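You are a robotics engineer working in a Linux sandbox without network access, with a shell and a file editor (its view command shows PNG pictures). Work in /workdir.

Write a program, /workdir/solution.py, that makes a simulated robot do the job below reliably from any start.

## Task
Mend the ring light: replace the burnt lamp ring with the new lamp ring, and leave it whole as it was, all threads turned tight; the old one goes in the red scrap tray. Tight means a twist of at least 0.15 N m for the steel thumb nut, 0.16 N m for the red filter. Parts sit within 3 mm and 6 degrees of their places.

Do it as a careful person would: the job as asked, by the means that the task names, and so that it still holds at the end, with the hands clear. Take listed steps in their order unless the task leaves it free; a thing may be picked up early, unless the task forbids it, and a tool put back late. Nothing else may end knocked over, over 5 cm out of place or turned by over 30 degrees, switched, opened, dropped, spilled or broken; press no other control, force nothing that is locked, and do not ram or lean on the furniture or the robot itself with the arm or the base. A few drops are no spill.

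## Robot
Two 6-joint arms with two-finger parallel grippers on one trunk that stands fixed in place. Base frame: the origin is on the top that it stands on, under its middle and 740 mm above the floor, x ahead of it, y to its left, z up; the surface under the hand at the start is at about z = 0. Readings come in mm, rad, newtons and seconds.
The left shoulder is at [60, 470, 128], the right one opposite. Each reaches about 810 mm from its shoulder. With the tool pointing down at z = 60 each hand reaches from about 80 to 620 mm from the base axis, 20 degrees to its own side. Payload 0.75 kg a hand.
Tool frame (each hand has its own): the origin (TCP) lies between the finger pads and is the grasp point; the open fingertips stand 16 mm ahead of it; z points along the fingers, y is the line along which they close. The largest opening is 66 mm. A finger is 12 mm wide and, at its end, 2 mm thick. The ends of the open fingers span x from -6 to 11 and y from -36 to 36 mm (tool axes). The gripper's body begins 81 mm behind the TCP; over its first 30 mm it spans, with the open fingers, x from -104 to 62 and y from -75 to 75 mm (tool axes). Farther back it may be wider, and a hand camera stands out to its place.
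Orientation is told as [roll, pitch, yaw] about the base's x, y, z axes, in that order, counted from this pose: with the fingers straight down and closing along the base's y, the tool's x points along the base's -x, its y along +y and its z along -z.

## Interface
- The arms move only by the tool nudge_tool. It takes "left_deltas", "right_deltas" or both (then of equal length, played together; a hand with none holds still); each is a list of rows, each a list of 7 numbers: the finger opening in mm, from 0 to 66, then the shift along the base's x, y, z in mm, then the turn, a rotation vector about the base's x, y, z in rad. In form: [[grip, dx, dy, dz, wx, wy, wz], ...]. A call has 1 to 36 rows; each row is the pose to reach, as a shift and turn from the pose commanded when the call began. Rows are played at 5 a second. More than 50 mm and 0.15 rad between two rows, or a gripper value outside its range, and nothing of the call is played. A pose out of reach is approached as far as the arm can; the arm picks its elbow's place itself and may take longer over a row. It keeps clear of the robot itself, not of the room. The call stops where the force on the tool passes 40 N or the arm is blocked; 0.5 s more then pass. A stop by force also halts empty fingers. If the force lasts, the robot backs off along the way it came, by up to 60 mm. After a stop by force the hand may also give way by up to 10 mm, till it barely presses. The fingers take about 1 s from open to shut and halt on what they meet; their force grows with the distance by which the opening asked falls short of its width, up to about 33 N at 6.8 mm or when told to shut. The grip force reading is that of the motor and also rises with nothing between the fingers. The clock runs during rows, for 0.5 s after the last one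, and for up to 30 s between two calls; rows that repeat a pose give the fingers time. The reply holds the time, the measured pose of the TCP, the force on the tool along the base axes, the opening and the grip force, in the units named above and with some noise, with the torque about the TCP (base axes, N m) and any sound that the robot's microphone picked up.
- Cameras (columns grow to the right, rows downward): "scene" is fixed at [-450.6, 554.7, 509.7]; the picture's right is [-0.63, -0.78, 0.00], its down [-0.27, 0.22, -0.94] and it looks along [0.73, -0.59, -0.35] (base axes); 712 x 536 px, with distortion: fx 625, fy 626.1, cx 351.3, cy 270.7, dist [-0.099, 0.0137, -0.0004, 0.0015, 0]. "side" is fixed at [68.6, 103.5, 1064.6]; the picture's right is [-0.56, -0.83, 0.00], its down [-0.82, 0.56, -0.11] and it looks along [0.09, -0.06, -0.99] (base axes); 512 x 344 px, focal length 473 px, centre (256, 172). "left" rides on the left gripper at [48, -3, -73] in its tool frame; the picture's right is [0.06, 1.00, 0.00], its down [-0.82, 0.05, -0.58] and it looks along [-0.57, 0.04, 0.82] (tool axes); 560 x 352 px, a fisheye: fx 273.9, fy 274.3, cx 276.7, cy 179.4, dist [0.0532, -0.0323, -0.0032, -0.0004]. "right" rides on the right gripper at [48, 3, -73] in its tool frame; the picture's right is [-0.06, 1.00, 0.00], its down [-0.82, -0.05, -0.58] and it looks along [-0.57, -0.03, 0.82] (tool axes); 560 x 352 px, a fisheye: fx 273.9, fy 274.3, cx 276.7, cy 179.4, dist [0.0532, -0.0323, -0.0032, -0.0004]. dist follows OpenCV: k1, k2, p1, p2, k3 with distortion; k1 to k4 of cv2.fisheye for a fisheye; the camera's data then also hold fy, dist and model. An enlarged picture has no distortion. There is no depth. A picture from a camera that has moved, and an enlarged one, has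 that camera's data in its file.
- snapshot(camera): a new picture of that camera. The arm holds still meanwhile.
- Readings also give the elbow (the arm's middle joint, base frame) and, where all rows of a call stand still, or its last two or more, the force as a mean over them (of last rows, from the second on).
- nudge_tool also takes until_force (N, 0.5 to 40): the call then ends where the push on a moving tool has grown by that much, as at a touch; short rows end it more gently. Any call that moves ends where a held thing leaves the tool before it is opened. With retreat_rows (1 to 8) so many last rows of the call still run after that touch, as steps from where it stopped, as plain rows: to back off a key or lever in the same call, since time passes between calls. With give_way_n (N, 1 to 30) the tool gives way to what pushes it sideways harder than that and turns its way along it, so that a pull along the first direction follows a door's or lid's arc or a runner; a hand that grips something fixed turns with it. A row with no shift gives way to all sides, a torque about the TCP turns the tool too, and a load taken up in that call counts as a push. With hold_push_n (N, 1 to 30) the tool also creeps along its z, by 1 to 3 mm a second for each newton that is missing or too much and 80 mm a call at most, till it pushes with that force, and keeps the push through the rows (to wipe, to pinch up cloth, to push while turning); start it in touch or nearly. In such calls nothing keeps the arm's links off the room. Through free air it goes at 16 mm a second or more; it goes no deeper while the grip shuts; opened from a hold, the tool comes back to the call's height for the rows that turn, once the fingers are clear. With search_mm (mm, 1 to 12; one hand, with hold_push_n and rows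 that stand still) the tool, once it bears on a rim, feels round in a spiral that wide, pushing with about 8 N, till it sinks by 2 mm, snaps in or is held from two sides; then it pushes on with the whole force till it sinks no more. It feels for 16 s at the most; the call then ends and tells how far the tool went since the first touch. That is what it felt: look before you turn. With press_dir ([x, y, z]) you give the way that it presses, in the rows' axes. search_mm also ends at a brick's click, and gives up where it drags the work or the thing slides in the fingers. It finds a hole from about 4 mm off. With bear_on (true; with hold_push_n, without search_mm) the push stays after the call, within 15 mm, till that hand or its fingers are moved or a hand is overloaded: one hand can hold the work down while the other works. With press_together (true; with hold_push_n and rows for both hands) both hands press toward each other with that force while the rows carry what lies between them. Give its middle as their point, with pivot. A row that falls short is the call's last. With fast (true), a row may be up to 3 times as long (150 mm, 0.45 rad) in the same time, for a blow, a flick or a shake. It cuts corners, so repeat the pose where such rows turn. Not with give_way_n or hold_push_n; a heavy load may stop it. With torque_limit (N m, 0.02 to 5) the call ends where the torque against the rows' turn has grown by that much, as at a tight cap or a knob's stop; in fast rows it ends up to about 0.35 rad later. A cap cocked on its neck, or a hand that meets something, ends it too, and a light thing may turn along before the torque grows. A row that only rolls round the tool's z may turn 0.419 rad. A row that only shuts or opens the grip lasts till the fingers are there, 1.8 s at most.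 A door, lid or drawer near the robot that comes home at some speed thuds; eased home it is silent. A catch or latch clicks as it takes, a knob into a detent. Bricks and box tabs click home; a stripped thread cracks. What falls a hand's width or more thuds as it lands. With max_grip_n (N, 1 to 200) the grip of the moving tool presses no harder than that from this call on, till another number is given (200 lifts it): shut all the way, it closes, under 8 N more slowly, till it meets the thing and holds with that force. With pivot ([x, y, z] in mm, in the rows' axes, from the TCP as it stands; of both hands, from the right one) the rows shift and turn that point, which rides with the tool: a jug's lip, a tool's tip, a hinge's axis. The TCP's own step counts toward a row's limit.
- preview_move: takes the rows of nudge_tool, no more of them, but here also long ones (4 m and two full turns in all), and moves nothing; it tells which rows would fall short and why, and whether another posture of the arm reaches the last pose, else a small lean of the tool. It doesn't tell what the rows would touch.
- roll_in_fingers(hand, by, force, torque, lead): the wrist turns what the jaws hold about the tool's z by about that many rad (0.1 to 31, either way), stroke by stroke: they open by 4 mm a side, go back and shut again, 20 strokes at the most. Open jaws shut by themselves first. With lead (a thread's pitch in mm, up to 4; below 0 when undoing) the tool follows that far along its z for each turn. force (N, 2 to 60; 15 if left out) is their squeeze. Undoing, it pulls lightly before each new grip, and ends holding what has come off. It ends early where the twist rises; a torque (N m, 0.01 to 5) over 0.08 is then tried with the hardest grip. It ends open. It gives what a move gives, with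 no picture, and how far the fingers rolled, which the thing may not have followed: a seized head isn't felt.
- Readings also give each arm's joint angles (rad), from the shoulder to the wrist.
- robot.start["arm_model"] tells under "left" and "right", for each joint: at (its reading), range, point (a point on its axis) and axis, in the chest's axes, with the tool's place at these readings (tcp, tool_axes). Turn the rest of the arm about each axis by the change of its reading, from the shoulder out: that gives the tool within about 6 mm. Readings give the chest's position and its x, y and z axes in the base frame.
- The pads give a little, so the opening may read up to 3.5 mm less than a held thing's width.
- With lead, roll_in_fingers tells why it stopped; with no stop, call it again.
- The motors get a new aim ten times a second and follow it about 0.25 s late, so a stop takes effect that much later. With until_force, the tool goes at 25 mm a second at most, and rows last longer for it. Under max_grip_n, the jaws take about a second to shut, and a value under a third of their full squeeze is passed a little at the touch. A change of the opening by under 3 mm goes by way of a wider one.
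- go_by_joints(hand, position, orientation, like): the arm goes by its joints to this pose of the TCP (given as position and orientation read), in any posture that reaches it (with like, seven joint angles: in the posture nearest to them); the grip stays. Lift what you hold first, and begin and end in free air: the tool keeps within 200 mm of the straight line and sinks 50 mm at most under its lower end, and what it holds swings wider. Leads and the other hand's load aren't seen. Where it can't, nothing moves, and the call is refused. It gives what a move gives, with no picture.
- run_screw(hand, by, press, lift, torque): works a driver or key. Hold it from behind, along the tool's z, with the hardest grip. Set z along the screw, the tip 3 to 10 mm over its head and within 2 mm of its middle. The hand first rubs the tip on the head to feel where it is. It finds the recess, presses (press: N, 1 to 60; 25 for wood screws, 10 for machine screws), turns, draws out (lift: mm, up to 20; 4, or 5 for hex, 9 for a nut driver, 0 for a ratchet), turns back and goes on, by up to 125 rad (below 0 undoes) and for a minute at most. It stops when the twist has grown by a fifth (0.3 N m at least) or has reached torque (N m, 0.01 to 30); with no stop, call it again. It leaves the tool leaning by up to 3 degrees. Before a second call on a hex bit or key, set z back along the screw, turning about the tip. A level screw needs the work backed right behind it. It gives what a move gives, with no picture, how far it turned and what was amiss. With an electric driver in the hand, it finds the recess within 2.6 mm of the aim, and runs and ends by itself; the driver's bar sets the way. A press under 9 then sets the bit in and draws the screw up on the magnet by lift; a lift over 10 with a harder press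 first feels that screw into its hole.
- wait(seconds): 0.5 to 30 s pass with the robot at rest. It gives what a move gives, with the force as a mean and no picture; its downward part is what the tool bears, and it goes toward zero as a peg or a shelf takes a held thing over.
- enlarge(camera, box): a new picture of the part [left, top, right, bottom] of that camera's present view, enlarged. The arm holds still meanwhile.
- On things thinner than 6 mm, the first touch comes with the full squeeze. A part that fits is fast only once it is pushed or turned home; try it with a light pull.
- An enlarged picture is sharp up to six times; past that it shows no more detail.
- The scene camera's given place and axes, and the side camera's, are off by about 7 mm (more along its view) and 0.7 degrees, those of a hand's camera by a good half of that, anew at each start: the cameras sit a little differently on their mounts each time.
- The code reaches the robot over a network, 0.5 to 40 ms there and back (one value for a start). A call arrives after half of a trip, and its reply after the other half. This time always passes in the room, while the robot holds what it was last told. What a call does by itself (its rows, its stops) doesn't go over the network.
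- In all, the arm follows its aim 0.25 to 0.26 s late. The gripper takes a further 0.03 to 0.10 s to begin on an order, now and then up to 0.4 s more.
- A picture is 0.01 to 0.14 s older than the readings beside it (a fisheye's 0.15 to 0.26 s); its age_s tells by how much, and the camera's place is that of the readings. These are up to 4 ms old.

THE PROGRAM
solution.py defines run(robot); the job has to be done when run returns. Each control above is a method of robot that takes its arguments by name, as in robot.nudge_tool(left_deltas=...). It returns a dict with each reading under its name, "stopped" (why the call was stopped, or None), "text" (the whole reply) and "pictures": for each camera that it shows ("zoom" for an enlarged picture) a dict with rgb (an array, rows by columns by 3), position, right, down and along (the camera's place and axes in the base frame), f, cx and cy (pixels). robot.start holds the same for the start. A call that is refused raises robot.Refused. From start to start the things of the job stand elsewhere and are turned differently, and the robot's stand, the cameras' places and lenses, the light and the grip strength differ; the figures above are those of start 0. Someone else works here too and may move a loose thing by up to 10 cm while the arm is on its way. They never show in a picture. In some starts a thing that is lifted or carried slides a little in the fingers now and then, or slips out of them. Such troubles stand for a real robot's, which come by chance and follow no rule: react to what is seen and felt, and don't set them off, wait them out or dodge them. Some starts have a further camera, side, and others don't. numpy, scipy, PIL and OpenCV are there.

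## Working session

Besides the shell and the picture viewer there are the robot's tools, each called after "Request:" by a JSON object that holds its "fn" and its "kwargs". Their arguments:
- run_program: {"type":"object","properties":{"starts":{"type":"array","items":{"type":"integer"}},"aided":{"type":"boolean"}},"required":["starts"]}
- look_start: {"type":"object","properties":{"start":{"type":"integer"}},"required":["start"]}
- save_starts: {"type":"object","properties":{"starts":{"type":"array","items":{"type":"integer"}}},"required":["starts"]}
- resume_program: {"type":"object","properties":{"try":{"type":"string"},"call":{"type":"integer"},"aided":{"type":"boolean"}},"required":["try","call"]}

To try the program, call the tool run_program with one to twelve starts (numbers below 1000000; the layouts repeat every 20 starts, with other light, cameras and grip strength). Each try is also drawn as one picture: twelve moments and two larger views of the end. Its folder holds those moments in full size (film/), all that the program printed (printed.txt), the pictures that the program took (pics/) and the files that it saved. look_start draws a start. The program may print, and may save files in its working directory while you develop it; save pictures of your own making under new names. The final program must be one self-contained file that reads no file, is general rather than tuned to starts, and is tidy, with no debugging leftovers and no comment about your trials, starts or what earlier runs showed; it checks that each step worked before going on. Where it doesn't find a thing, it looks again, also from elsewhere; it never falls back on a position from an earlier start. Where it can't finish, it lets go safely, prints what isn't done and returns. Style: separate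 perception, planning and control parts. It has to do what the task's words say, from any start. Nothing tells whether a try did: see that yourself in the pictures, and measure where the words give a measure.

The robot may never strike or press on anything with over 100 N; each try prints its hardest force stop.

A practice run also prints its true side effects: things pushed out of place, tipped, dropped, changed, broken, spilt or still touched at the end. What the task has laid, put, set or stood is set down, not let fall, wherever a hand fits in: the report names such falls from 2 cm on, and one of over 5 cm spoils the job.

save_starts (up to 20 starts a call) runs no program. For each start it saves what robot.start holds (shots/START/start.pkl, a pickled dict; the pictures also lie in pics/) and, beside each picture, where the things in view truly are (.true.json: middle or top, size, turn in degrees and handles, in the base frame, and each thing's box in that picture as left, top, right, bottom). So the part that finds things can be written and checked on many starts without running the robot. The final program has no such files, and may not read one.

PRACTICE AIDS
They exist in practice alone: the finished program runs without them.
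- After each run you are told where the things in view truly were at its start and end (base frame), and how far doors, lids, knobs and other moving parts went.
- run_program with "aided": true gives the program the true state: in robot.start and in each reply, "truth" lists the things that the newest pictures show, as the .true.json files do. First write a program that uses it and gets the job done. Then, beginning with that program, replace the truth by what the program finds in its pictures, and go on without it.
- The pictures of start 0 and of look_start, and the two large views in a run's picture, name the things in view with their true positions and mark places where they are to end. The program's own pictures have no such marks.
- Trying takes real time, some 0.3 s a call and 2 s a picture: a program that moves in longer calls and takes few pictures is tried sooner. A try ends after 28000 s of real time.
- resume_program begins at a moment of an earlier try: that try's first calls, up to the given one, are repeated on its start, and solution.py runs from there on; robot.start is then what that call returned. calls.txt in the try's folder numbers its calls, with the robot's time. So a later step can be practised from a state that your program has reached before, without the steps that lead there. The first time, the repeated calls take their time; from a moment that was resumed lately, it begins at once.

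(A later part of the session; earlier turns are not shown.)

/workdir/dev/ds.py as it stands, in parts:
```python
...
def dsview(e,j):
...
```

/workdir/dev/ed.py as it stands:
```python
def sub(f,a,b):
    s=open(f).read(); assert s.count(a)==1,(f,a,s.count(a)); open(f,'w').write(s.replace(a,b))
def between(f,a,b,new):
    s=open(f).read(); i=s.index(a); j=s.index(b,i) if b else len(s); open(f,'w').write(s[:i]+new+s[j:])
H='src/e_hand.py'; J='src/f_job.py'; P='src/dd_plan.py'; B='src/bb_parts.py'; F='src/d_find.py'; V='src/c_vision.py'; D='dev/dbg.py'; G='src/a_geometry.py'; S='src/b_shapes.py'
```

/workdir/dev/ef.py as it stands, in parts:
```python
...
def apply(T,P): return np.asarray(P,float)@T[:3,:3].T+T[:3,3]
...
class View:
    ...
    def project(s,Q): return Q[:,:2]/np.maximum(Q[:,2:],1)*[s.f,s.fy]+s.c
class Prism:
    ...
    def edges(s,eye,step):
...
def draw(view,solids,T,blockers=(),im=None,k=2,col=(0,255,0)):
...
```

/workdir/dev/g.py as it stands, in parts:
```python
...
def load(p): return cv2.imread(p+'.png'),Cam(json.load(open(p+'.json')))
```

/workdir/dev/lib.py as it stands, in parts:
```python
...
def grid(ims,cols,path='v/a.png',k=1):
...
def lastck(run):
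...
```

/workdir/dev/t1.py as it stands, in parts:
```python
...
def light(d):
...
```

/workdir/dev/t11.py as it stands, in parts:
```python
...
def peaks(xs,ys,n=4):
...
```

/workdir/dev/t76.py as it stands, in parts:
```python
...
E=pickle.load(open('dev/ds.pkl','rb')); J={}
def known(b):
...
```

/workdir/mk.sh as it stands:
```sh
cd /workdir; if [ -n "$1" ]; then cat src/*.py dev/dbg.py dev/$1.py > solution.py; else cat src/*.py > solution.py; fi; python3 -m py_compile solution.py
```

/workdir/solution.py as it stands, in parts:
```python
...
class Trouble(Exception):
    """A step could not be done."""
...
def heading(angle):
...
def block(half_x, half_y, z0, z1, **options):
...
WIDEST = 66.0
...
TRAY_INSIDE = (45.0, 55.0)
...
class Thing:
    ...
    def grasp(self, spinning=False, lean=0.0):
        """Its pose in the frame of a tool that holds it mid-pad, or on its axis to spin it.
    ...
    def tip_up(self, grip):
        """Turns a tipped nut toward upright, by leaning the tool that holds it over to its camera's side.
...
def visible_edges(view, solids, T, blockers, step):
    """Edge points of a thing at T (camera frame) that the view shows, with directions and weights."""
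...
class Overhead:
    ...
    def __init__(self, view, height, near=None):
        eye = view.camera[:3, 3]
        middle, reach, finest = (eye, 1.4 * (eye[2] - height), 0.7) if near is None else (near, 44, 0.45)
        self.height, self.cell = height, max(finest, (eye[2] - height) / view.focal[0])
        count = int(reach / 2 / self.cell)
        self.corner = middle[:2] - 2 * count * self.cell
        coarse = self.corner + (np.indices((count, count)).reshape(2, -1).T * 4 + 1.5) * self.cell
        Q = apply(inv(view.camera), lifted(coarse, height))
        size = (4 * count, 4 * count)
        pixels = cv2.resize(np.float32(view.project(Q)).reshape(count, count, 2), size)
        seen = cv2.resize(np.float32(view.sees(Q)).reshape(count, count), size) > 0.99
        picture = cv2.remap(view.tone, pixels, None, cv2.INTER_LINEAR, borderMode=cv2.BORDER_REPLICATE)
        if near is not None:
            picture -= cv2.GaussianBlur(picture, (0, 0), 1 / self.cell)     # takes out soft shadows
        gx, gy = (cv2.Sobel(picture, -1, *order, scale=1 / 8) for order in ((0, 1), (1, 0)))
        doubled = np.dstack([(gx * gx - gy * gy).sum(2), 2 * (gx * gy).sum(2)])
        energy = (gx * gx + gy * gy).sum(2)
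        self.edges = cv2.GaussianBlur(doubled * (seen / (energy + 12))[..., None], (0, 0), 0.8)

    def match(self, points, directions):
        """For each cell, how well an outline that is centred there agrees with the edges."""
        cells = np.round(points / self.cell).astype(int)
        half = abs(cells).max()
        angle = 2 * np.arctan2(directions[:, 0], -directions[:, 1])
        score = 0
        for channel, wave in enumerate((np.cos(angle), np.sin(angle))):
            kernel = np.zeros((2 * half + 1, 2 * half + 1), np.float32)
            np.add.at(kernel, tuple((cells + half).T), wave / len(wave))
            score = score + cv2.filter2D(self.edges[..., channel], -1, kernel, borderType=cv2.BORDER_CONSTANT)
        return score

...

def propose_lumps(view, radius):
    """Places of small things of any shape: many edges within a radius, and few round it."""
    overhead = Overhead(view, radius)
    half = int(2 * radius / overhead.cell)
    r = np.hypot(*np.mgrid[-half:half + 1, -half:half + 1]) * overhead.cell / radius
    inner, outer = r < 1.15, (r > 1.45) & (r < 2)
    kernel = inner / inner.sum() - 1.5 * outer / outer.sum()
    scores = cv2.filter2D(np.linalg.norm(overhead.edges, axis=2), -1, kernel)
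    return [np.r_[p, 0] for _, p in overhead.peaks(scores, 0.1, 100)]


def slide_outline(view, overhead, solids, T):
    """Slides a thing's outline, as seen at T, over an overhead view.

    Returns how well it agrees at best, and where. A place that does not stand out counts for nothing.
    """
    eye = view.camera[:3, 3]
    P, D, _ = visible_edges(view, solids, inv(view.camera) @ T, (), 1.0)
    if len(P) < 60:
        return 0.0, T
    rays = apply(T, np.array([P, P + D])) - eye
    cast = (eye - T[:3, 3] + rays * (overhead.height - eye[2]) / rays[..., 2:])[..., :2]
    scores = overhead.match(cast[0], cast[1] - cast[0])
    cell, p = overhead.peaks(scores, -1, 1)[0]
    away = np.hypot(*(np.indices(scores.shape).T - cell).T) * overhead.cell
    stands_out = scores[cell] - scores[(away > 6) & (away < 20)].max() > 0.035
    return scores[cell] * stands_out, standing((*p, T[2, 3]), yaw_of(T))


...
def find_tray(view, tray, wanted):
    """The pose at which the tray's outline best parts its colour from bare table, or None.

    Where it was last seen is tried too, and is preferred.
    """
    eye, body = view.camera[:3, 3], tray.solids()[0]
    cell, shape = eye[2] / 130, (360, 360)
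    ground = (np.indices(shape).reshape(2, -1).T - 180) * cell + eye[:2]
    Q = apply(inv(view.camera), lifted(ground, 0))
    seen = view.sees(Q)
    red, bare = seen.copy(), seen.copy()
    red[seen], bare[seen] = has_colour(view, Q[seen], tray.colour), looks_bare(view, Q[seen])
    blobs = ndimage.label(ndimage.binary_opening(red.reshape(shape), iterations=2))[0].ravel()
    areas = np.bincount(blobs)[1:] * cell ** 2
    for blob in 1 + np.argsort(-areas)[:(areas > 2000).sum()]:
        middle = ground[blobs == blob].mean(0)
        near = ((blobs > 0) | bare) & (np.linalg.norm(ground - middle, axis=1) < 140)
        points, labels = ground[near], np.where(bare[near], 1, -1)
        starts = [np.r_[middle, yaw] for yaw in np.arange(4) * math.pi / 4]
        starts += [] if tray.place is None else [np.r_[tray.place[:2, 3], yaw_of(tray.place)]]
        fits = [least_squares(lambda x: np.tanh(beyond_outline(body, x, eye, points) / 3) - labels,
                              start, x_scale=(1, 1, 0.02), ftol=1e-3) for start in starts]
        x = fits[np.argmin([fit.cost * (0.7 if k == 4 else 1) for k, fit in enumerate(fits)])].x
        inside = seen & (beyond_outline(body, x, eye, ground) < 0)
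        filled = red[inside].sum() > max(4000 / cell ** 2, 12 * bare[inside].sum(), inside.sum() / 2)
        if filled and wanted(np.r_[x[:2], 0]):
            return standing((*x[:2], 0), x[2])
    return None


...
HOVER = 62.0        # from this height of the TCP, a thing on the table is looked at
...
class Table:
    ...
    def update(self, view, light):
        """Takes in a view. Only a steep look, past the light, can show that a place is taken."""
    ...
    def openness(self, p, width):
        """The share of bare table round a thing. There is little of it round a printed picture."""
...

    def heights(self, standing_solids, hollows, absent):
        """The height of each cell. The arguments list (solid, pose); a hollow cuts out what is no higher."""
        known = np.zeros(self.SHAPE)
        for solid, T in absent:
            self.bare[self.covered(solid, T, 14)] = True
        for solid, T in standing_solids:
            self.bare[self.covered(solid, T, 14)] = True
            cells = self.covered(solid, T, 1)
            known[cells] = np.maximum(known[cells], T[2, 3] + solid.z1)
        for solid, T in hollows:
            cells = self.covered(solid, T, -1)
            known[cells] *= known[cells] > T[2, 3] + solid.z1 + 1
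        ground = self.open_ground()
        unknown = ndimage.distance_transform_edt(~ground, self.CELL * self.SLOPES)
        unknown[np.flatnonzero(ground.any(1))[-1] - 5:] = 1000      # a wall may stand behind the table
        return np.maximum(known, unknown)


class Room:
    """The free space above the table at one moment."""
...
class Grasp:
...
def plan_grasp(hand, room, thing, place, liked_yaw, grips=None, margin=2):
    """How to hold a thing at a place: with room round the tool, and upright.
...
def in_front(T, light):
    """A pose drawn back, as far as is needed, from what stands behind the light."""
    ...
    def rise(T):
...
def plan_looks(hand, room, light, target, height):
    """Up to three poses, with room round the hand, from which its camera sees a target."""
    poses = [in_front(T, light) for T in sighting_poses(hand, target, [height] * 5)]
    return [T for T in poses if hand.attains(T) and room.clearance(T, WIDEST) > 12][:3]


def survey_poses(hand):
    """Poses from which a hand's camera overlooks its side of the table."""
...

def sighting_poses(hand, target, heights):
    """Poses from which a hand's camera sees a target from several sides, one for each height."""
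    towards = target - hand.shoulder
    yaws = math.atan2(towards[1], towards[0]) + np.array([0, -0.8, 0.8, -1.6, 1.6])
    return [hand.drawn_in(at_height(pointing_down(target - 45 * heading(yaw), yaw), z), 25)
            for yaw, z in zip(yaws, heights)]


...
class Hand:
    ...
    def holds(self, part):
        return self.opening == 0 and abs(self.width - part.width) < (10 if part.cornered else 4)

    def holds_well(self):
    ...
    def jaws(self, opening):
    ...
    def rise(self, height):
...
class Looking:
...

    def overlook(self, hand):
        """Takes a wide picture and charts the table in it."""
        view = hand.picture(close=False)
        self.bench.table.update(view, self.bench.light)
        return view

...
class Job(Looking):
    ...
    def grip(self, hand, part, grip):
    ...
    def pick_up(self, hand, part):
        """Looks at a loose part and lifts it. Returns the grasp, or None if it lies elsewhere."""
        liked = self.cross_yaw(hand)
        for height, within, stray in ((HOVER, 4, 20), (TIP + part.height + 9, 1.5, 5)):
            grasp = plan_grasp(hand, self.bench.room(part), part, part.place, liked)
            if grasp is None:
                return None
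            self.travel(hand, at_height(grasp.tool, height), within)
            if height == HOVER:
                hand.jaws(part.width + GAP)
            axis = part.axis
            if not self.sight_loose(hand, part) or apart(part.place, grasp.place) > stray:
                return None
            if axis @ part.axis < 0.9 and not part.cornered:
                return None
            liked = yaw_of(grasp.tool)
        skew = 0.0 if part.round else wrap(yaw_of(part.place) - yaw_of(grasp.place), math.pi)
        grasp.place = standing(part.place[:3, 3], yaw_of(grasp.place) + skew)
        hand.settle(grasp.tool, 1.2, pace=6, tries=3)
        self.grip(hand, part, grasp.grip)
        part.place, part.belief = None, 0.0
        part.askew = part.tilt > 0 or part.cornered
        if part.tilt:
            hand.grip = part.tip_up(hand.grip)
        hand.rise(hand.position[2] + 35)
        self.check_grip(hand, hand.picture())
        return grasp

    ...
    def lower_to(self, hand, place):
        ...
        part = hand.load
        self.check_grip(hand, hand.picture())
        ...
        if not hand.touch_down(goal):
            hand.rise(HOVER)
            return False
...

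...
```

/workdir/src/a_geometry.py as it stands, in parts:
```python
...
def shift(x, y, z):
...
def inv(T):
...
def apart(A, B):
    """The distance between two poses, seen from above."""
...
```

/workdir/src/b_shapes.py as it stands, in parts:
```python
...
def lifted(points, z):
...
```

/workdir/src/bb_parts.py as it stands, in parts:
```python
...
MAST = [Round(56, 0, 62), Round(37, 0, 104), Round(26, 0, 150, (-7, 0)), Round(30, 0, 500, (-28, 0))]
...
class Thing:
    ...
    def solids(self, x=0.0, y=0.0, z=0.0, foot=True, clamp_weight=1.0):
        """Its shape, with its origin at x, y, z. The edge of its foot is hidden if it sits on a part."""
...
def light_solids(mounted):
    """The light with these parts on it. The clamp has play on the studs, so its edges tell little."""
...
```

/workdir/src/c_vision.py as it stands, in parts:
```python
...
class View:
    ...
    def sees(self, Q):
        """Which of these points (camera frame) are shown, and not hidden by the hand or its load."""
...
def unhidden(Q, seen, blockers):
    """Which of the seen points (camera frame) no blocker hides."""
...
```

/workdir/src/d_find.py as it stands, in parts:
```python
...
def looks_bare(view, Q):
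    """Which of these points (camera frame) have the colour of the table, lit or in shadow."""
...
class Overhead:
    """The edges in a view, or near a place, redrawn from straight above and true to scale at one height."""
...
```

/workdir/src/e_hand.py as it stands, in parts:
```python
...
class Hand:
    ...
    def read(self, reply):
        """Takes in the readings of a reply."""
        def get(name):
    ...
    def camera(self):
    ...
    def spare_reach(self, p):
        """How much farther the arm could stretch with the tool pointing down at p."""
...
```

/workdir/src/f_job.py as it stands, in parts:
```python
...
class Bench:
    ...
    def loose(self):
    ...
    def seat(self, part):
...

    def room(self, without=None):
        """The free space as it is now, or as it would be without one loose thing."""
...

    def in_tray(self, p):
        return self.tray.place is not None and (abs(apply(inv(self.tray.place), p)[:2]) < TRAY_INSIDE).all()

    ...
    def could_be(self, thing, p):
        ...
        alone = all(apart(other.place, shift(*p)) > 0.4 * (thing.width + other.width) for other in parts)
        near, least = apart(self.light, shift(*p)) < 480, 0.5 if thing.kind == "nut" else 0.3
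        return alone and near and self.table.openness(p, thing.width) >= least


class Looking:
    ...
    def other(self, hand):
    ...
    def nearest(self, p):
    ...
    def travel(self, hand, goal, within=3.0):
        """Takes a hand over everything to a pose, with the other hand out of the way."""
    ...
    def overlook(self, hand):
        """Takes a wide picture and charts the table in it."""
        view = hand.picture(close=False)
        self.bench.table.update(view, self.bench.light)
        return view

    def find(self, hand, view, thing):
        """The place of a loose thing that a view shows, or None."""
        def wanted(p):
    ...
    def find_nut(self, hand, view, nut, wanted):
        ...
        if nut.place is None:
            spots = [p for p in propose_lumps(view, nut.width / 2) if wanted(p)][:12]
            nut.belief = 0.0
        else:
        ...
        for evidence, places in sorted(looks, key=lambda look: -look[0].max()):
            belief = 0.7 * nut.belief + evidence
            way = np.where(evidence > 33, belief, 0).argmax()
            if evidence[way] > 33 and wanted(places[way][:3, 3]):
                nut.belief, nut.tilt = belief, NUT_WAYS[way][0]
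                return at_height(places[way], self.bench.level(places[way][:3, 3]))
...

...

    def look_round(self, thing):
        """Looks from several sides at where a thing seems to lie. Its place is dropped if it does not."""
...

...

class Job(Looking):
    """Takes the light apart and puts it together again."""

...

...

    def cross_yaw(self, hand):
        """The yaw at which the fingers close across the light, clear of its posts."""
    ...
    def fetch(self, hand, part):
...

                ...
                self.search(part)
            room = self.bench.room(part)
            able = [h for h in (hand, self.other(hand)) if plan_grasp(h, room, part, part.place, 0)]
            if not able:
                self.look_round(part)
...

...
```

View /workdir/v/a.png

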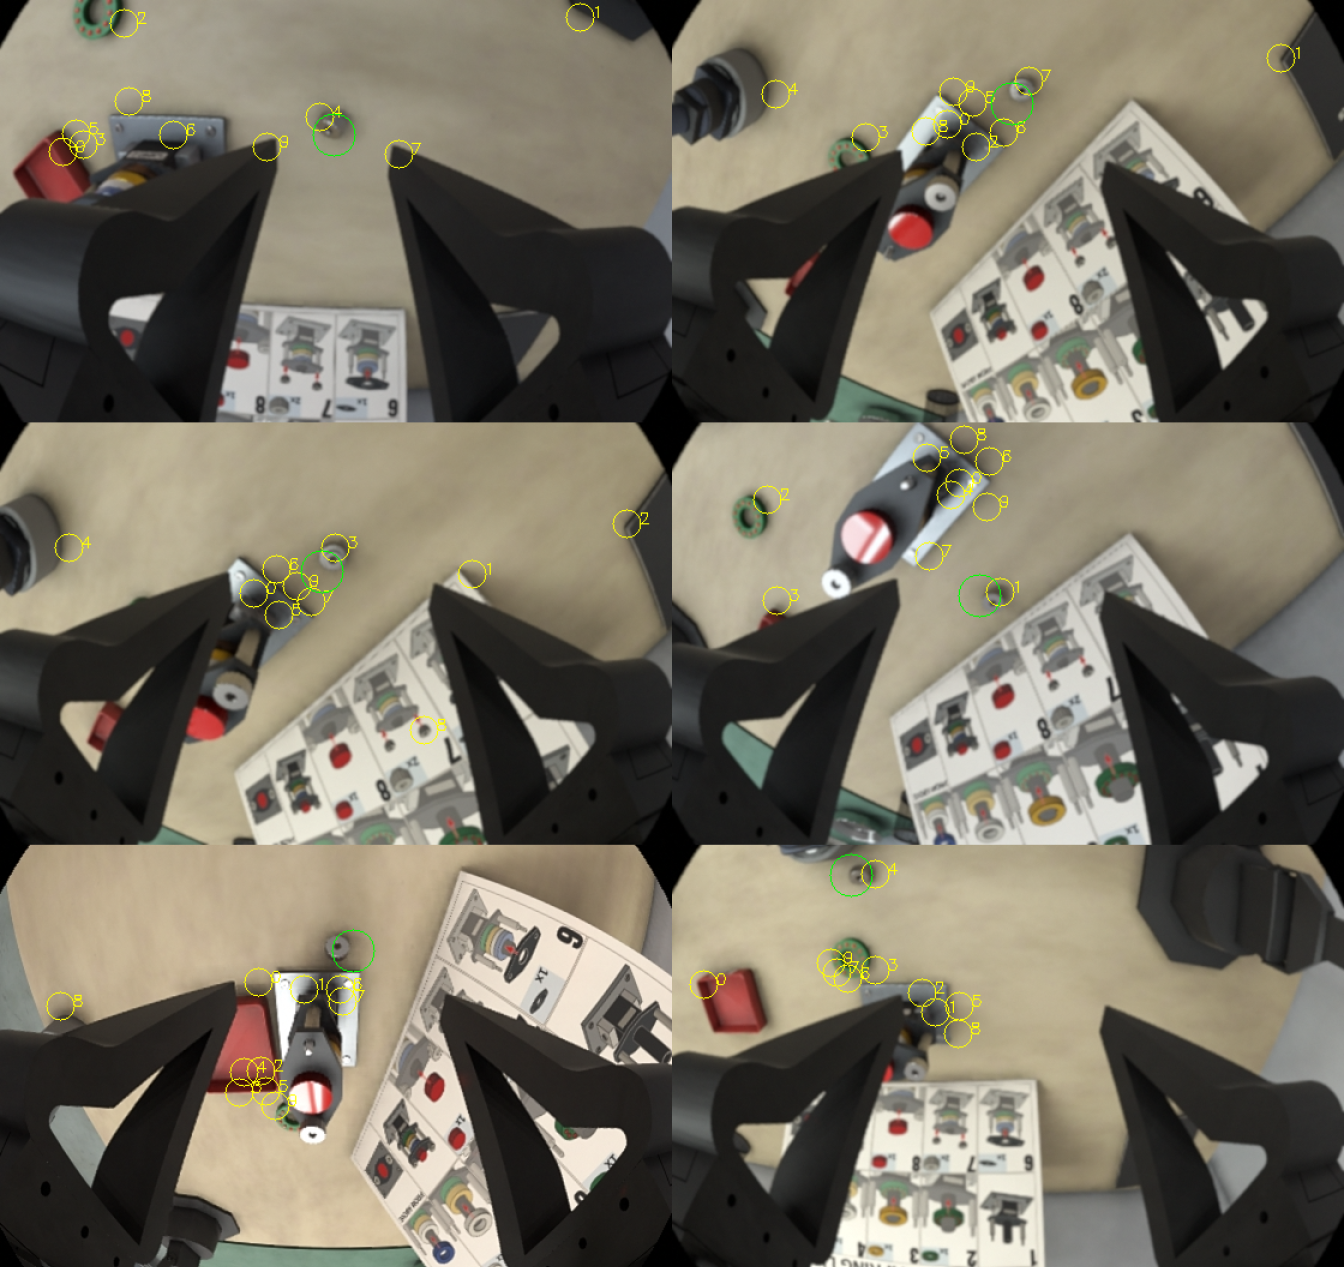

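```bash
cd /workdir; cat > dev/t78.py <<'EOF'
NORUN=1; exec(open('dev/t76.py').read())
ims=[]
for i in map(int,sys.argv[1:]):
    e=E[i]; j=lastck(e['run']); v=dsview(e,j); b=j.bench; im=None
    for s,T in known(b): im=draw(v,[s],inv(v.camera)@T,(),im,k=2)
    u=(v.project(apply(inv(v.camera),b.light[None,:3,3]))[0]*2).astype(int); u=np.clip(u-[220,150],0,[1120-440,704-300]); ims.append(im[u[1]:u[1]+300,u[0]:u[0]+440])
grid(ims,3)
EOF
python3 dev/t78.py 426 276 306 176 310 274
```

```text
(no output)
```

View /workdir/v/a.png

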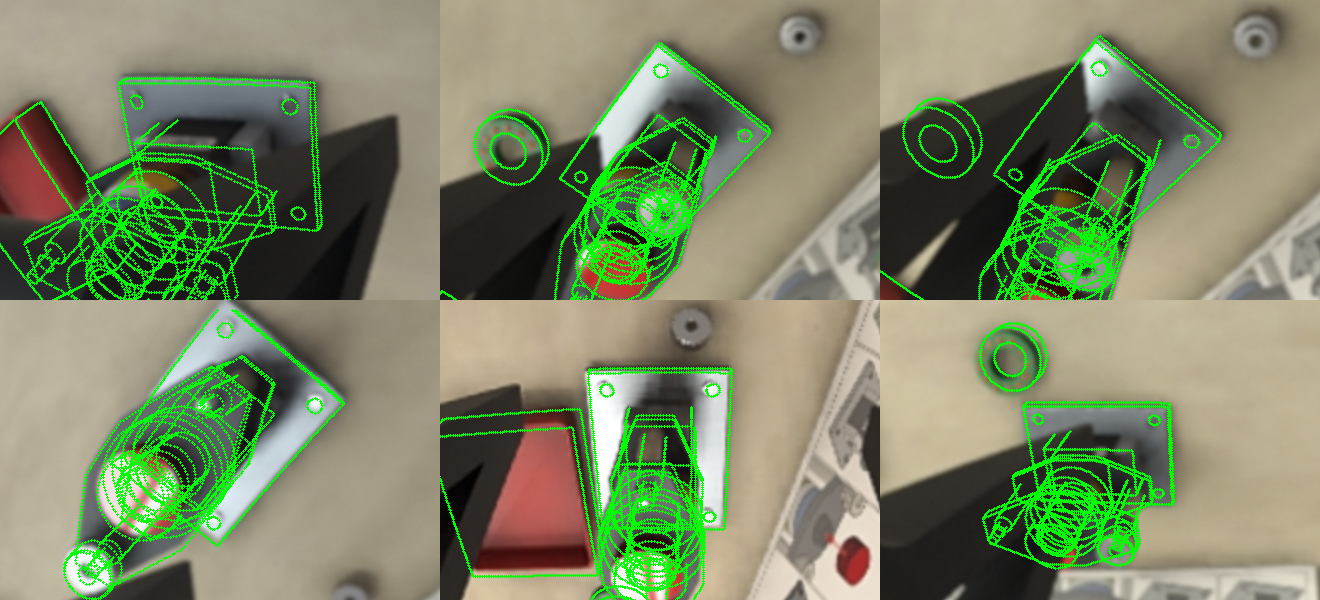

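```bash
cd /workdir; cat > dev/t76.py <<'EOF'
__name__='x'; exec(open('dev/ds.py').read())
E=pickle.load(open('dev/ds.pkl','rb')); J={}
def known(b):
    s=[(x,b.mast) for x in MAST]+[(x,b.light) for x in light_solids(b.mounted)]
    return s+[(t.solids()[0],t.place) for t in b.loose() if t.kind!='nut']
def job(run):
    if run not in J:
        j=J[run]=lastck(run); b=j.bench; n=[p for p in b.mounted if p.kind=='nut'][0]
        T=[eval(t)[0] for t in re.findall(r'\(\[[-\d., ]+\], [-\d.]+, \d+\)',open(f'runs/{run}/log.txt').read())]; T=np.array([t for t in T if t[2]==125]); j.off=(b.seat(n)[:3,3]-np.median(T,0))*[1,1,0]
    return J[run]
def maps(view,radius,kn):
    o=Overhead(view,radius); eye=view.camera[:3,3]; shape=o.edges.shape[:2]
    covered,drawn=np.zeros((2,*shape),np.uint8)
    for solid,T in kn:
        rays=apply(T,np.array([lifted(solid.outline,z) for z in (solid.z0,min(solid.z1,0.8*eye[2]))]))-eye
        cells=np.int32(((eye[:2]+rays[...,:2]*(radius-eye[2])/rays[...,2:]-o.corner)/o.cell)[...,::-1].copy())
        hull=cv2.convexHull(cells.reshape(-1,2))
        for m in (covered,drawn)[:1+(solid.lengths.max()<80)]: cv2.fillConvexPoly(m,hull,1)
        cv2.polylines(drawn,[*cells,hull],True,1,int(8/o.cell))
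    g=np.indices((shape[0]//4,shape[1]//4)); Q=apply(inv(view.camera),lifted(o.corner+(g.reshape(2,-1).T*4+1.5)*o.cell,radius)); seen=view.sees(Q); taken=0.4*~seen; taken[seen]=~looks_bare(view,Q[seen])
    taken=cv2.resize(np.float32(taken).reshape(g.shape[1:]),shape)
    e=np.linalg.norm(o.edges,axis=2)*(drawn==0)
    half=int(3.2*radius/o.cell); r=np.hypot(*np.mgrid[-half:half+1,-half:half+1])*o.cell/radius
    f=lambda m,a,b:cv2.filter2D(np.float32(m),-1,((r>=a)&(r<b))/((r>=a)&(r<b)).sum())
    un=(covered|drawn)==0
    return o,np.array([f(e,0,1.15),f(e,1.45,2),f(taken*un,2,3.2),f(taken*un,1.45,2),f(taken*un,0,1),f(e,1.45,3),f(covered,0,1),f(taken*un,1.45,3)])
W=[(1,-1.5,-.6,0,0,0,0,0),(1,-1,-.6,0,0,0,0,0),(1,-.5,-.6,0,0,0,0,0),(1,0,0,0,0,-1,0,-.6),(1,-1,-.6,0,.15,0,0,0),(1,0,0,0,.15,-1,0,-.6),(1,0,0,0,.3,-1,0,-.8),(1,0,0,0,0,-.5,0,-.5)]
if not globals().get('NORUN'):
  R=[]
  for i,e in enumerate(E):
    if i%2!=int(sys.argv[1]): continue
    j=job(e['run']); v=dsview(e,j); b=j.bench; t=np.array(e['truth'][0])+j.off; kn=known(b)
    Q=apply(inv(v.camera),np.array([t])); vis=unhidden(Q,v.sees(Q),[s.planes@inv(inv(v.camera)@T) for s,T in kn])[0] and np.linalg.norm((t-v.camera[:3,3])[:2])<1.3*v.camera[2,3]
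    if not vis: continue
    ok=lambda p: j.nearest(p).spare_reach(p)>-80 and apart(b.light,shift(*p))<480
    rk=[]; o,M=maps(v,11.4,kn)
    for w in W:
        P=[]
        for _,p in o.peaks(np.tensordot(np.float32(w),M,1),0.03,100):
            p=np.r_[p,0]
            if ok(p) and all(np.linalg.norm(p-q)>25 for q in P): P.append(p)
        rk.append(next((k for k,p in enumerate(P) if np.linalg.norm((p-t)[:2])<25),99))
    R.append(rk)
    if min(rk)>5: print(i,e['run'],e['n'],e['truth'],rk)
  R=np.array(R); print(len(R)); print(np.array([(R<k).mean(0) for k in (1,3,6,8,12)]))
EOF
export OMP_NUM_THREADS=1 OPENBLAS_NUM_THREADS=1; (python3 dev/t76.py 0 > /tmp/a0 2>&1 &  python3 dev/t76.py 1 > /tmp/a1 2>&1; wait); cat /tmp/a0 /tmp/a1
```

```text
162 037_start2 429 ([348.0, -16.0, 16.0], 135.0, 0) [99, 99, 99, 99, 9, 99, 99, 99]
126
[[0.29 0.52 0.76 0.75 0.65 0.79 0.81 0.79]
 [0.63 0.83 0.87 0.87 0.86 0.9  0.9  0.9 ]
 [0.79 0.94 0.94 0.93 0.94 0.94 0.93 0.94]
 [0.9  0.98 0.95 0.94 0.97 0.97 0.96 0.94]
 [0.98 0.99 0.98 0.98 0.98 0.99 0.99 0.97]]
147 037_start2 276 ([348.0, -16.0, 16.0], 135.0, 0) [8, 12, 13, 11, 12, 11, 11, 11]
165 037_start2 471 ([348.0, -16.0, 16.0], 135.0, 0) [9, 11, 14, 13, 11, 13, 13, 16]
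123
[[0.36 0.63 0.76 0.76 0.74 0.8  0.83 0.78]
 [0.68 0.82 0.9  0.92 0.86 0.93 0.93 0.89]
 [0.82 0.91 0.94 0.95 0.96 0.95 0.97 0.94]
 [0.9  0.96 0.95 0.95 0.97 0.98 0.98 0.95]
 [0.97 0.98 0.96 0.97 0.99 0.98 0.99 0.96]]
```

```bash
cd /workdir; cat > /tmp/e.py <<'EOF'
exec(open('dev/ed.py').read())
sub(F,'''        seen = cv2.resize(np.float32(view.sees(Q)).reshape(count, count), size) > 0.99
''','''        seen = view.sees(Q)
        taken = 0.4 * ~seen
        taken[seen] = ~looks_bare(view, Q[seen])
        seen, self.taken = (cv2.resize(np.float32(a).reshape(count, count), size) for a in (seen, taken))
''')
sub(F,'''doubled * (seen / (energy + 12))[..., None]''','''doubled * ((seen > 0.99) / (energy + 12))[..., None]''')
sub(F,'''        self.height, self.cell = height, max(finest, (eye[2] - height) / view.focal[0])
''','''        self.eye, self.height, self.cell = eye, height, max(finest, (eye[2] - height) / view.focal[0])
''')
sub(F,'''    def match(self, points, directions):
''','''    def cast(self, points):
        """The places at which points of any height appear."""
        rays = points - self.eye
        return self.eye[:2] + rays[..., :2] * (self.height - self.eye[2]) / rays[..., 2:]

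    def leave_out(self, solid, T):
        """Wipes out a known solid. Of a broad one, on which things may lie, the inner edges stay."""
        faces = np.array([lifted(solid.outline, z) for z in (solid.z0, min(solid.z1, 0.8 * self.eye[2]))])
        faces = np.int32((self.cast(apply(T, faces)) - self.corner)[..., ::-1] / self.cell)
        outline, mask = cv2.convexHull(faces.reshape(-1, 2)), np.ones(self.taken.shape, np.uint8)
        rim = cv2.polylines(mask, [*faces, outline], True, 0, int(8 / self.cell)).copy()
        cv2.fillConvexPoly(mask, outline, 0)
        self.edges *= (rim if solid.lengths.max() > 80 else mask)[..., None]
        self.taken *= mask

    def match(self, points, directions):
''')
between(F,'def propose_lumps(','def slide_outline(','''def propose_lumps(view, radius, known):
    """Places of small things of any shape, other than the known (solid, pose) pairs.

    Such a place has many edges within a radius, and bare table round it.
    """
    overhead, places = Overhead(view, radius), []
    for solid, T in known:
        overhead.leave_out(solid, T)
    half = int(3 * radius / overhead.cell)
    r = np.hypot(*np.mgrid[-half:half + 1, -half:half + 1]) * overhead.cell / radius
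    edges = np.linalg.norm(overhead.edges, axis=2)
    within, around = (cv2.filter2D(edges + share * overhead.taken, -1, zone / zone.sum())
                      for share, zone in ((0.2, r < 1.15), (0.7, (r > 1.45) & (r < 3))))
    for _, p in overhead.peaks(within - around, 0.03, 100):
        if all(np.linalg.norm(p - other[:2]) > 25 for other in places):
            places.append(np.r_[p, 0])
    return places


''')
sub(F,'''    eye = view.camera[:3, 3]
    P, D, _ = visible_edges(view, solids, inv(view.camera) @ T, (), 1.0)
    if len(P) < 60:
        return 0.0, T
    rays = apply(T, np.array([P, P + D])) - eye
    cast = (eye - T[:3, 3] + rays * (overhead.height - eye[2]) / rays[..., 2:])[..., :2]
''','''    P, D, _ = visible_edges(view, solids, inv(view.camera) @ T, (), 1.0)
    if len(P) < 60:
        return 0.0, T
    cast = overhead.cast(apply(T, np.array([P, P + D]))) - T[:2, 3]
''')
# table
between(P,'    def heights(self, standing_solids','        for solid, T in hollows:','''    def account_for(self, solids):
        """Counts the cells under and round known (solid, pose) pairs as bare."""
        for solid, T in solids:
            self.bare[self.covered(solid, T, 14)] = True

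    def heights(self, solids, hollows):
        """The height of each cell. The arguments list (solid, pose); a hollow cuts out what is no higher."""
        known = np.zeros(self.SHAPE)
        for solid, T in solids:
            cells = self.covered(solid, T, 1)
            known[cells] = np.maximum(known[cells], T[2, 3] + solid.z1)
''')
between(J,'    def room(self, without=None):','    def in_tray(','''    def solids(self, without=None):
        """All that is known to stand on the table, but for one loose thing, as (solid, pose) pairs."""
        return ([(solid, self.mast) for solid in MAST]
                + [(solid, self.light) for solid in light_solids(self.mounted)]
                + [(thing.solids()[0], thing.place) for thing in self.loose() if thing is not without])

    def room(self, without=None):
        """The free space as it is now, or as it would be without one loose thing."""
        self.table.account_for(self.solids())
        hollows = [(block(*TRAY_INSIDE, 0, self.tray.height), self.tray.place)] * (self.tray in self.loose())
        return Room(self.table.heights(self.solids(without), hollows))

''')
sub(J,'''        near, least = apart(self.light, shift(*p)) < 480, 0.5 if thing.kind == "nut" else 0.3
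        return alone and near and self.table.openness(p, thing.width) >= least
''','''        return alone and apart(self.light, shift(*p)) < 480 and self.table.openness(p, thing.width) >= 0.3
''')
sub(J,'''        self.bench.table.update(view, self.bench.light)
''','''        self.bench.table.update(view, self.bench.light)
        self.bench.table.account_for(self.bench.solids())
''')
sub(J,'''            spots = [p for p in propose_lumps(view, nut.width / 2) if wanted(p)][:12]
''','''            spots = [p for p in propose_lumps(view, nut.width / 2, self.bench.solids()) if wanted(p)][:8]
''')
sub(J,'''            belief = 0.7 * nut.belief + evidence
            way = np.where(evidence > 33, belief, 0).argmax()
            if evidence[way] > 33 and wanted(places[way][:3, 3]):
''','''            belief, seen = 0.7 * nut.belief + evidence, evidence > np.where(nut.belief > 90, 18, 33)
            way = (belief * seen).argmax()
            if seen[way] and wanted(places[way][:3, 3]):
''')
between(J,'    def look_round(self, thing):','class Job(','''    def look_from(self, hand, T, thing):
        """The place of a thing as a hand sees it from a pose, or None."""
        with suppress(Trouble):
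            self.travel(hand, T, 15)
            if not hand.load and hand.opening < WIDEST:
                hand.jaws(WIDEST)
            return self.find(hand, self.overlook(hand), thing)
        return None

    def look_round(self, thing):
        """Looks from several sides at where a thing seems to lie. Its place is dropped if it does not."""
        hand, seen = self.nearest(thing.place[:3, 3]), 0
        poses = plan_looks(hand, self.bench.room(thing), self.bench.light, thing.place[:3, 3], 200)
        for T in poses:
            found = self.look_from(hand, T, thing)
            if found is not None and apart(found, thing.place) < 25:
                thing.place, seen = found, seen + 1
        if seen <= (len(poses) // 2 if thing.kind == "nut" else 0):
            thing.place = None

    def search(self, thing):
        """Looks for a thing: round where it was last known, then over the whole table."""
        thing.lost_at = last = thing.lost_at if thing.place is None else thing.place[:3, 3]
        thing.place, thing.askew = None, True
        first = self.hands[0] if last is None else self.nearest(last)
        close = [] if last is None else plan_looks(first, self.bench.room(), self.bench.light, last, 250)
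        poses = [(first, T) for T in close]
        poses += [(hand, T) for hand in (first, self.other(first)) for T in survey_poses(hand)]
        for hand, T in poses:
            thing.place = self.look_from(hand, T, thing)
            if thing.place is not None:
                self.look_round(thing)
            if thing.place is not None:
                return
        raise Trouble(f"the {thing.name} was not found")


''')
sub(J,'''            room = self.bench.room(part)
            able = [h for h in (hand, self.other(hand)) if plan_grasp(h, room, part, part.place, 0)]
''','''            room, both = self.bench.room(part), (hand, self.other(hand))
            able = [h for h in both if plan_grasp(h, room, part, part.place, self.cross_yaw(h))]
''')
sub(P,'''    poses = [in_front(T, light) for T in sighting_poses(hand, target, [height] * 5)]
''','''    poses = [in_front(T, light) for back in (45, 130)
             for T in sighting_poses(hand, target, [height] * 5, back)]
''')
sub(P,'def sighting_poses(hand, target, heights):','def sighting_poses(hand, target, heights, back=45):')
sub(P,'target - 45 * heading(yaw)','target - back * heading(yaw)')
EOF
python3 /tmp/e.py && sh mk.sh && awk 'length>110' solution.py; diff /tmp/src_bak9/f_job.py src/f_job.py | head -150
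```

```text
20a21,26
>     def solids(self, without=None):
>         """All that is known to stand on the table, but for one loose thing, as (solid, pose) pairs."""
>         return ([(solid, self.mast) for solid in MAST]
>                 + [(solid, self.light) for solid in light_solids(self.mounted)]
>                 + [(thing.solids()[0], thing.place) for thing in self.loose() if thing is not without])
> 
23,27c29
<         solids = [(solid, self.mast) for solid in MAST]
<         solids += [(solid, self.light) for solid in light_solids(self.mounted)]
<         absent = []
<         for thing in self.loose():
<             (absent if thing is without else solids).append((thing.solids()[0], thing.place))
---
>         self.table.account_for(self.solids())
29c31
<         return Room(self.table.heights(solids, hollows, absent))
---
>         return Room(self.table.heights(self.solids(without), hollows))
43c45
<         return alone and apart(self.light, shift(*p)) < 430 and self.table.lies_open(p, thing.width)
---
>         return alone and apart(self.light, shift(*p)) < 480 and self.table.openness(p, thing.width) >= 0.3
122a125
>         self.bench.table.account_for(self.bench.solids())
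128c131,132
<             return self.bench.could_be(thing, p) and self.nearest(p).spare_reach(p) > 0
---
>             in_reach = self.nearest(p).spare_reach(p) > -LEAN_REACH * thing.askew
>             return in_reach and self.bench.could_be(thing, p)
142c146
<             spots = [p for p in propose_lumps(view, nut.width / 2) if wanted(p)][:12]
---
>             spots = [p for p in propose_lumps(view, nut.width / 2, self.bench.solids()) if wanted(p)][:8]
148,150c152,154
<             belief = 0.7 * nut.belief + evidence
<             way = np.where(evidence > 33, belief, 0).argmax()
<             if evidence[way] > 33 and wanted(places[way][:3, 3]):
---
>             belief, seen = 0.7 * nut.belief + evidence, evidence > np.where(nut.belief > 90, 18, 33)
>             way = (belief * seen).argmax()
>             if seen[way] and wanted(places[way][:3, 3]):
199a204,212
>     def look_from(self, hand, T, thing):
>         """The place of a thing as a hand sees it from a pose, or None."""
>         with suppress(Trouble):
>             self.travel(hand, T, 15)
>             if not hand.load and hand.opening < WIDEST:
>                 hand.jaws(WIDEST)
>             return self.find(hand, self.overlook(hand), thing)
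>         return None
> 
202,205c215,216
<         place, thing.place = thing.place, None
<         hand = self.nearest(place[:3, 3])
<         poses = plan_looks(hand, self.bench.room(), self.bench.light, place[:3, 3], 200)
<         thing.place, seen = place, 0
---
>         hand, seen = self.nearest(thing.place[:3, 3]), 0
>         poses = plan_looks(hand, self.bench.room(thing), self.bench.light, thing.place[:3, 3], 200)
207,211c218,220
<             with suppress(Trouble):
<                 self.travel(hand, T, 15)
<                 found = self.find(hand, self.overlook(hand), thing)
<                 if found is not None and apart(found, thing.place) < 25:
<                     thing.place, seen = found, seen + 1
---
>             found = self.look_from(hand, T, thing)
>             if found is not None and apart(found, thing.place) < 25:
>                 thing.place, seen = found, seen + 1
224,226c233
<             with suppress(Trouble):
<                 self.travel(hand, T, 15)
<                 thing.place = self.find(hand, self.overlook(hand), thing)
---
>             thing.place = self.look_from(hand, T, thing)
285c292
<             if axis @ part.axis < 0.9:
---
>             if axis @ part.axis < 0.9 and not part.cornered:
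292c299,300
<         part.place, part.askew, part.belief = None, part.tilt > 0, 0.0
---
>         part.place, part.belief = None, 0.0
>         part.askew = part.tilt > 0 or part.cornered
312,313c320,321
<             room = self.bench.room(part)
<             able = [h for h in (hand, self.other(hand)) if plan_grasp(h, room, part, part.place, 0)]
---
>             room, both = self.bench.room(part), (hand, self.other(hand))
>             able = [h for h in both if plan_grasp(h, room, part, part.place, self.cross_yaw(h))]
316c324,327
<                 raise Trouble(f"no hand can get at the {part.name}")
---
>                 if part.cornered:
>                     raise Trouble(f"no hand can get at the {part.name}")
>                 part.cornered = True
>                 continue
333a345
>         part.cornered = False
```

```bash
cd /workdir; cat > /tmp/e.py <<'EOF'
exec(open('dev/ed.py').read())
sub(J,'''    def overlook(self, hand):
        """Takes a wide picture and charts the table in it."""
''','''    def overlook(self, hand, sought=None):
        """Takes a wide picture and charts the table in it. The place of a sought thing is not trusted."""
''')
sub(J,'self.bench.table.account_for(self.bench.solids())','self.bench.table.account_for(self.bench.solids(sought))')
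sub(J,'return self.find(hand, self.overlook(hand), thing)','return self.find(hand, self.overlook(hand, thing), thing)')
sub(J,'''        hand, seen = self.nearest(thing.place[:3, 3]), 0
        poses = plan_looks(hand, self.bench.room(thing), self.bench.light, thing.place[:3, 3], 200)
''','''        place, thing.place = thing.place, None
        hand = self.nearest(place[:3, 3])
        poses = plan_looks(hand, self.bench.room(), self.bench.light, place[:3, 3], 200)
        thing.place, seen = place, 0
''')
sub(J,'''        self.grip(hand, part, grasp.grip)
        part.place, part.belief = None, 0.0
        part.askew = part.tilt > 0 or part.cornered
        if part.tilt:
            hand.grip = part.tip_up(hand.grip)
''','''        self.grip(hand, part, grasp.grip)
        part.askew = part.tilt > 0 or part.cornered
        if part.tilt:
            hand.grip = inv(grasp.tool) @ part.place if part.cornered else part.tip_up(hand.grip)
        part.place, part.belief, part.cornered = None, 0.0, False
''')
sub(J,'''        part.cornered = False
        hand.rise(HOVER)''','''        hand.rise(HOVER)''')
sub(H,'''        return self.opening == 0 and abs(self.width - part.width) < (10 if part.cornered else 4)
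''','''        any_way_up = part.kind == "nut" and (part.askew or part.cornered)
        return self.opening == 0 and abs(self.width - part.width) < (10 if any_way_up else 4)
''')
EOF
python3 /tmp/e.py && sh mk.sh && awk 'length>110' solution.py; grep -n "cornered" src/*.py; sed -n 1,60p dev/sim.py | cut -c1-220
```

```text
src/bb_parts.py:73:    cornered: bool = False      # whether it lies so awkwardly that it is taken just as it comes
src/bb_parts.py:82:        return self.kind in ("ring", "nut", "filter") and (math.sin(self.tilt) < 0.3 or self.cornered)
src/bb_parts.py:128:        backward = (-0.45, -0.65) * self.cornered
src/bb_parts.py:129:        if self.cornered and self.kind == "nut":
src/dd_plan.py:115:    if hand.spare_reach(place[:3, 3] + UP * HOVER) < (-LEAN_REACH if thing.cornered else 8):
src/e_hand.py:94:        any_way_up = part.kind == "nut" and (part.askew or part.cornered)
src/f_job.py:294:            if axis @ part.axis < 0.9 and not part.cornered:
src/f_job.py:301:        part.askew = part.tilt > 0 or part.cornered
src/f_job.py:303:            hand.grip = inv(grasp.tool) @ part.place if part.cornered else part.tip_up(hand.grip)
src/f_job.py:304:        part.place, part.belief, part.cornered = None, 0.0, False
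src/f_job.py:326:                if part.cornered:
src/f_job.py:328:                part.cornered = True
# planning-only simulation on random layouts: python3 dev/sim.py first last
exec(open('/workdir/dev/lib.py').read())
import glob,copy,io,contextlib
RUNS=sorted(glob.glob('runs/033_*'))
class W: pass
def layout(seed):
    d=np.random.default_rng(seed); run=RUNS[seed%len(RUNS)]
    j=restore(min(glob.glob(run+'/ck_*.pkl'),key=lambda f:int(f.split('_')[-1][:-4]))); b=j.bench; off=b.mast[:3,3]
    L=np.array([d.choice([210,260,310,360]),d.choice([-20,30,80]),0.]); b.light=standing(L+off,0.)
    a=np.radians(d.uniform(-13,13)); dist=d.uniform(80,200); W.leaf=standing(L+off+heading(a)*dist+heading(a+math.pi/2)*d.uniform(-100,110),a)
    def infront(p,r):
        q=apply(inv(W.leaf),p+off); return q[0]<-r-8 or abs(q[1])>218+r
    while True:
        T=standing(L+[-30,-300,0],0.) if d.random()<.4 else standing((d.uniform(170,420),d.uniform(-240,120),0),d.uniform(0,3.14))
        c=apply(T,[(x,y,0) for x in np.linspace(-50,50,7) for y in np.linspace(-60,60,7)])
        if all(infront(p,0) for p in c) and (abs(c-L)[:,:2]>[49,64]).any(1).all() and np.linalg.norm(c,axis=1).min()>75 and max(h.spare_reach(T[:3,3]+off+UP*90) for h in j.hands)>15: break
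    b.tray.place=shift(*off)@T
    while True:
        p=np.array([d.uniform(60,380),d.uniform(-230,230),0])
        if infront(p,36) and (abs(p-L)[:2]>[76,92]).any() and (abs(apply(inv(T),p))[:2]>[85,95]).any() and np.linalg.norm(p)>110 and max(h.spare_reach(p+off+UP*62) for h in j.hands)>15: break
    b.new_ring.place=standing(p+off,0.)
    P=b.table.points; Q=apply(inv(W.leaf),P); A=P-off
    bare=(A[:,0]>-70)&(A[:,0]<L[0]+400)&(abs(A[:,1])<590)&~((Q[:,0]>0)&(abs(Q[:,1])<215))&(np.linalg.norm(A,axis=1)>58)
    for s in(1,-1): bare&=np.linalg.norm(A-[40,s*470,0],axis=1)>150
    b.table.bare=bare.reshape(Table.SHAPE); W.j=j; W.hits={}; W.where={t:t.place for t in b.loose()}; W.dice=d
    return j,'L %s leaf %.0f/%.0f tray %s/%.0f new %s'%(L[:2],dist,np.degrees(a),T[:2,3].round(),np.degrees(yaw_of(T)),p[:2].round())
def play(h,steps):
    for q,o in steps[::2]+steps[-1:]:
        T=h.calibration.tool(q); Pw=apply(T,gripper_points(66. if o>60 else 52.)); Q=apply(inv(W.leaf),Pw)
        depth=np.minimum(np.minimum((Q[:,0]*265-Q[:,2]*193)/328,210-abs(Q[:,1])),np.minimum(265-Q[:,2],193-Q[:,0])).max()
        if depth>-8: W.hits['leaf']=max(W.hits.get('leaf',(-99,)),(round(depth),*T[:3,3].round()))
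        if h.ceiling(T)<T[2,3]-12: W.hits['reach']=T[:3,3].round()
    h.motors=steps[-1][0].copy(); h.slack=np.zeros(6); h.opening=steps[-1][1]; h.force=np.zeros(3)
Hand.play=play; Hand.picture=lambda *a,**k:None; Hand.holds=lambda h,p:True; Hand.stiction=lambda h,q:np.zeros(6); Hand.PLAY=np.zeros(6)
Hand.touch_down=lambda h,g:(h.move(g),True)[1]; Hand.fix_aim=lambda h:None
Job.sight_light=Job.check_grip=Job.overlook=lambda *a,**k:None
Job.find=lambda j,h,v,t:W.where.setdefault(t,t.place) if t.place is None else t.place
_lt=Job.lower_to
def lt(j,h,p):
    part=h.load; r=_lt(j,h,p); W.where[part]=part.place; W.parks+=1; return r
Job.lower_to=lt
Job.sight_part=lambda *a:0.
def unscrew(j,h,p):
    f,s=j.stroke(h,p); j.approach(h,p,f-s); h.roll(s,0); h.load,h.grip=p,p.grasp(spinning=True)
Job.unscrew=unscrew; Job.screw_down=lambda *a:True
for seed in range(int(sys.argv[1]),int(sys.argv[2])) if sys.argv[1]!="s" else map(int,sys.argv[2:]):
    j,text=layout(seed); j.survey=lambda:None; W.parks=0; out=io.StringIO()
    with contextlib.redirect_stdout(out): left=j.mend()
    msgs=sorted(set(out.getvalue().split('\n'))-{''})
    print(seed,'FAIL' if left else 'ok',W.parks,*((text,W.hits,msgs,left[:1]) if left or msgs or W.hits else ()),flush=True)
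```

```bash
cd /workdir; rm -rf runs/036_start156/pics; sh mk.sh e13 && echo built; timeout 200 python3 dev/sim.py 200 203
```

```text
built
200 ok 10
201 ok 9
202 ok 10
```

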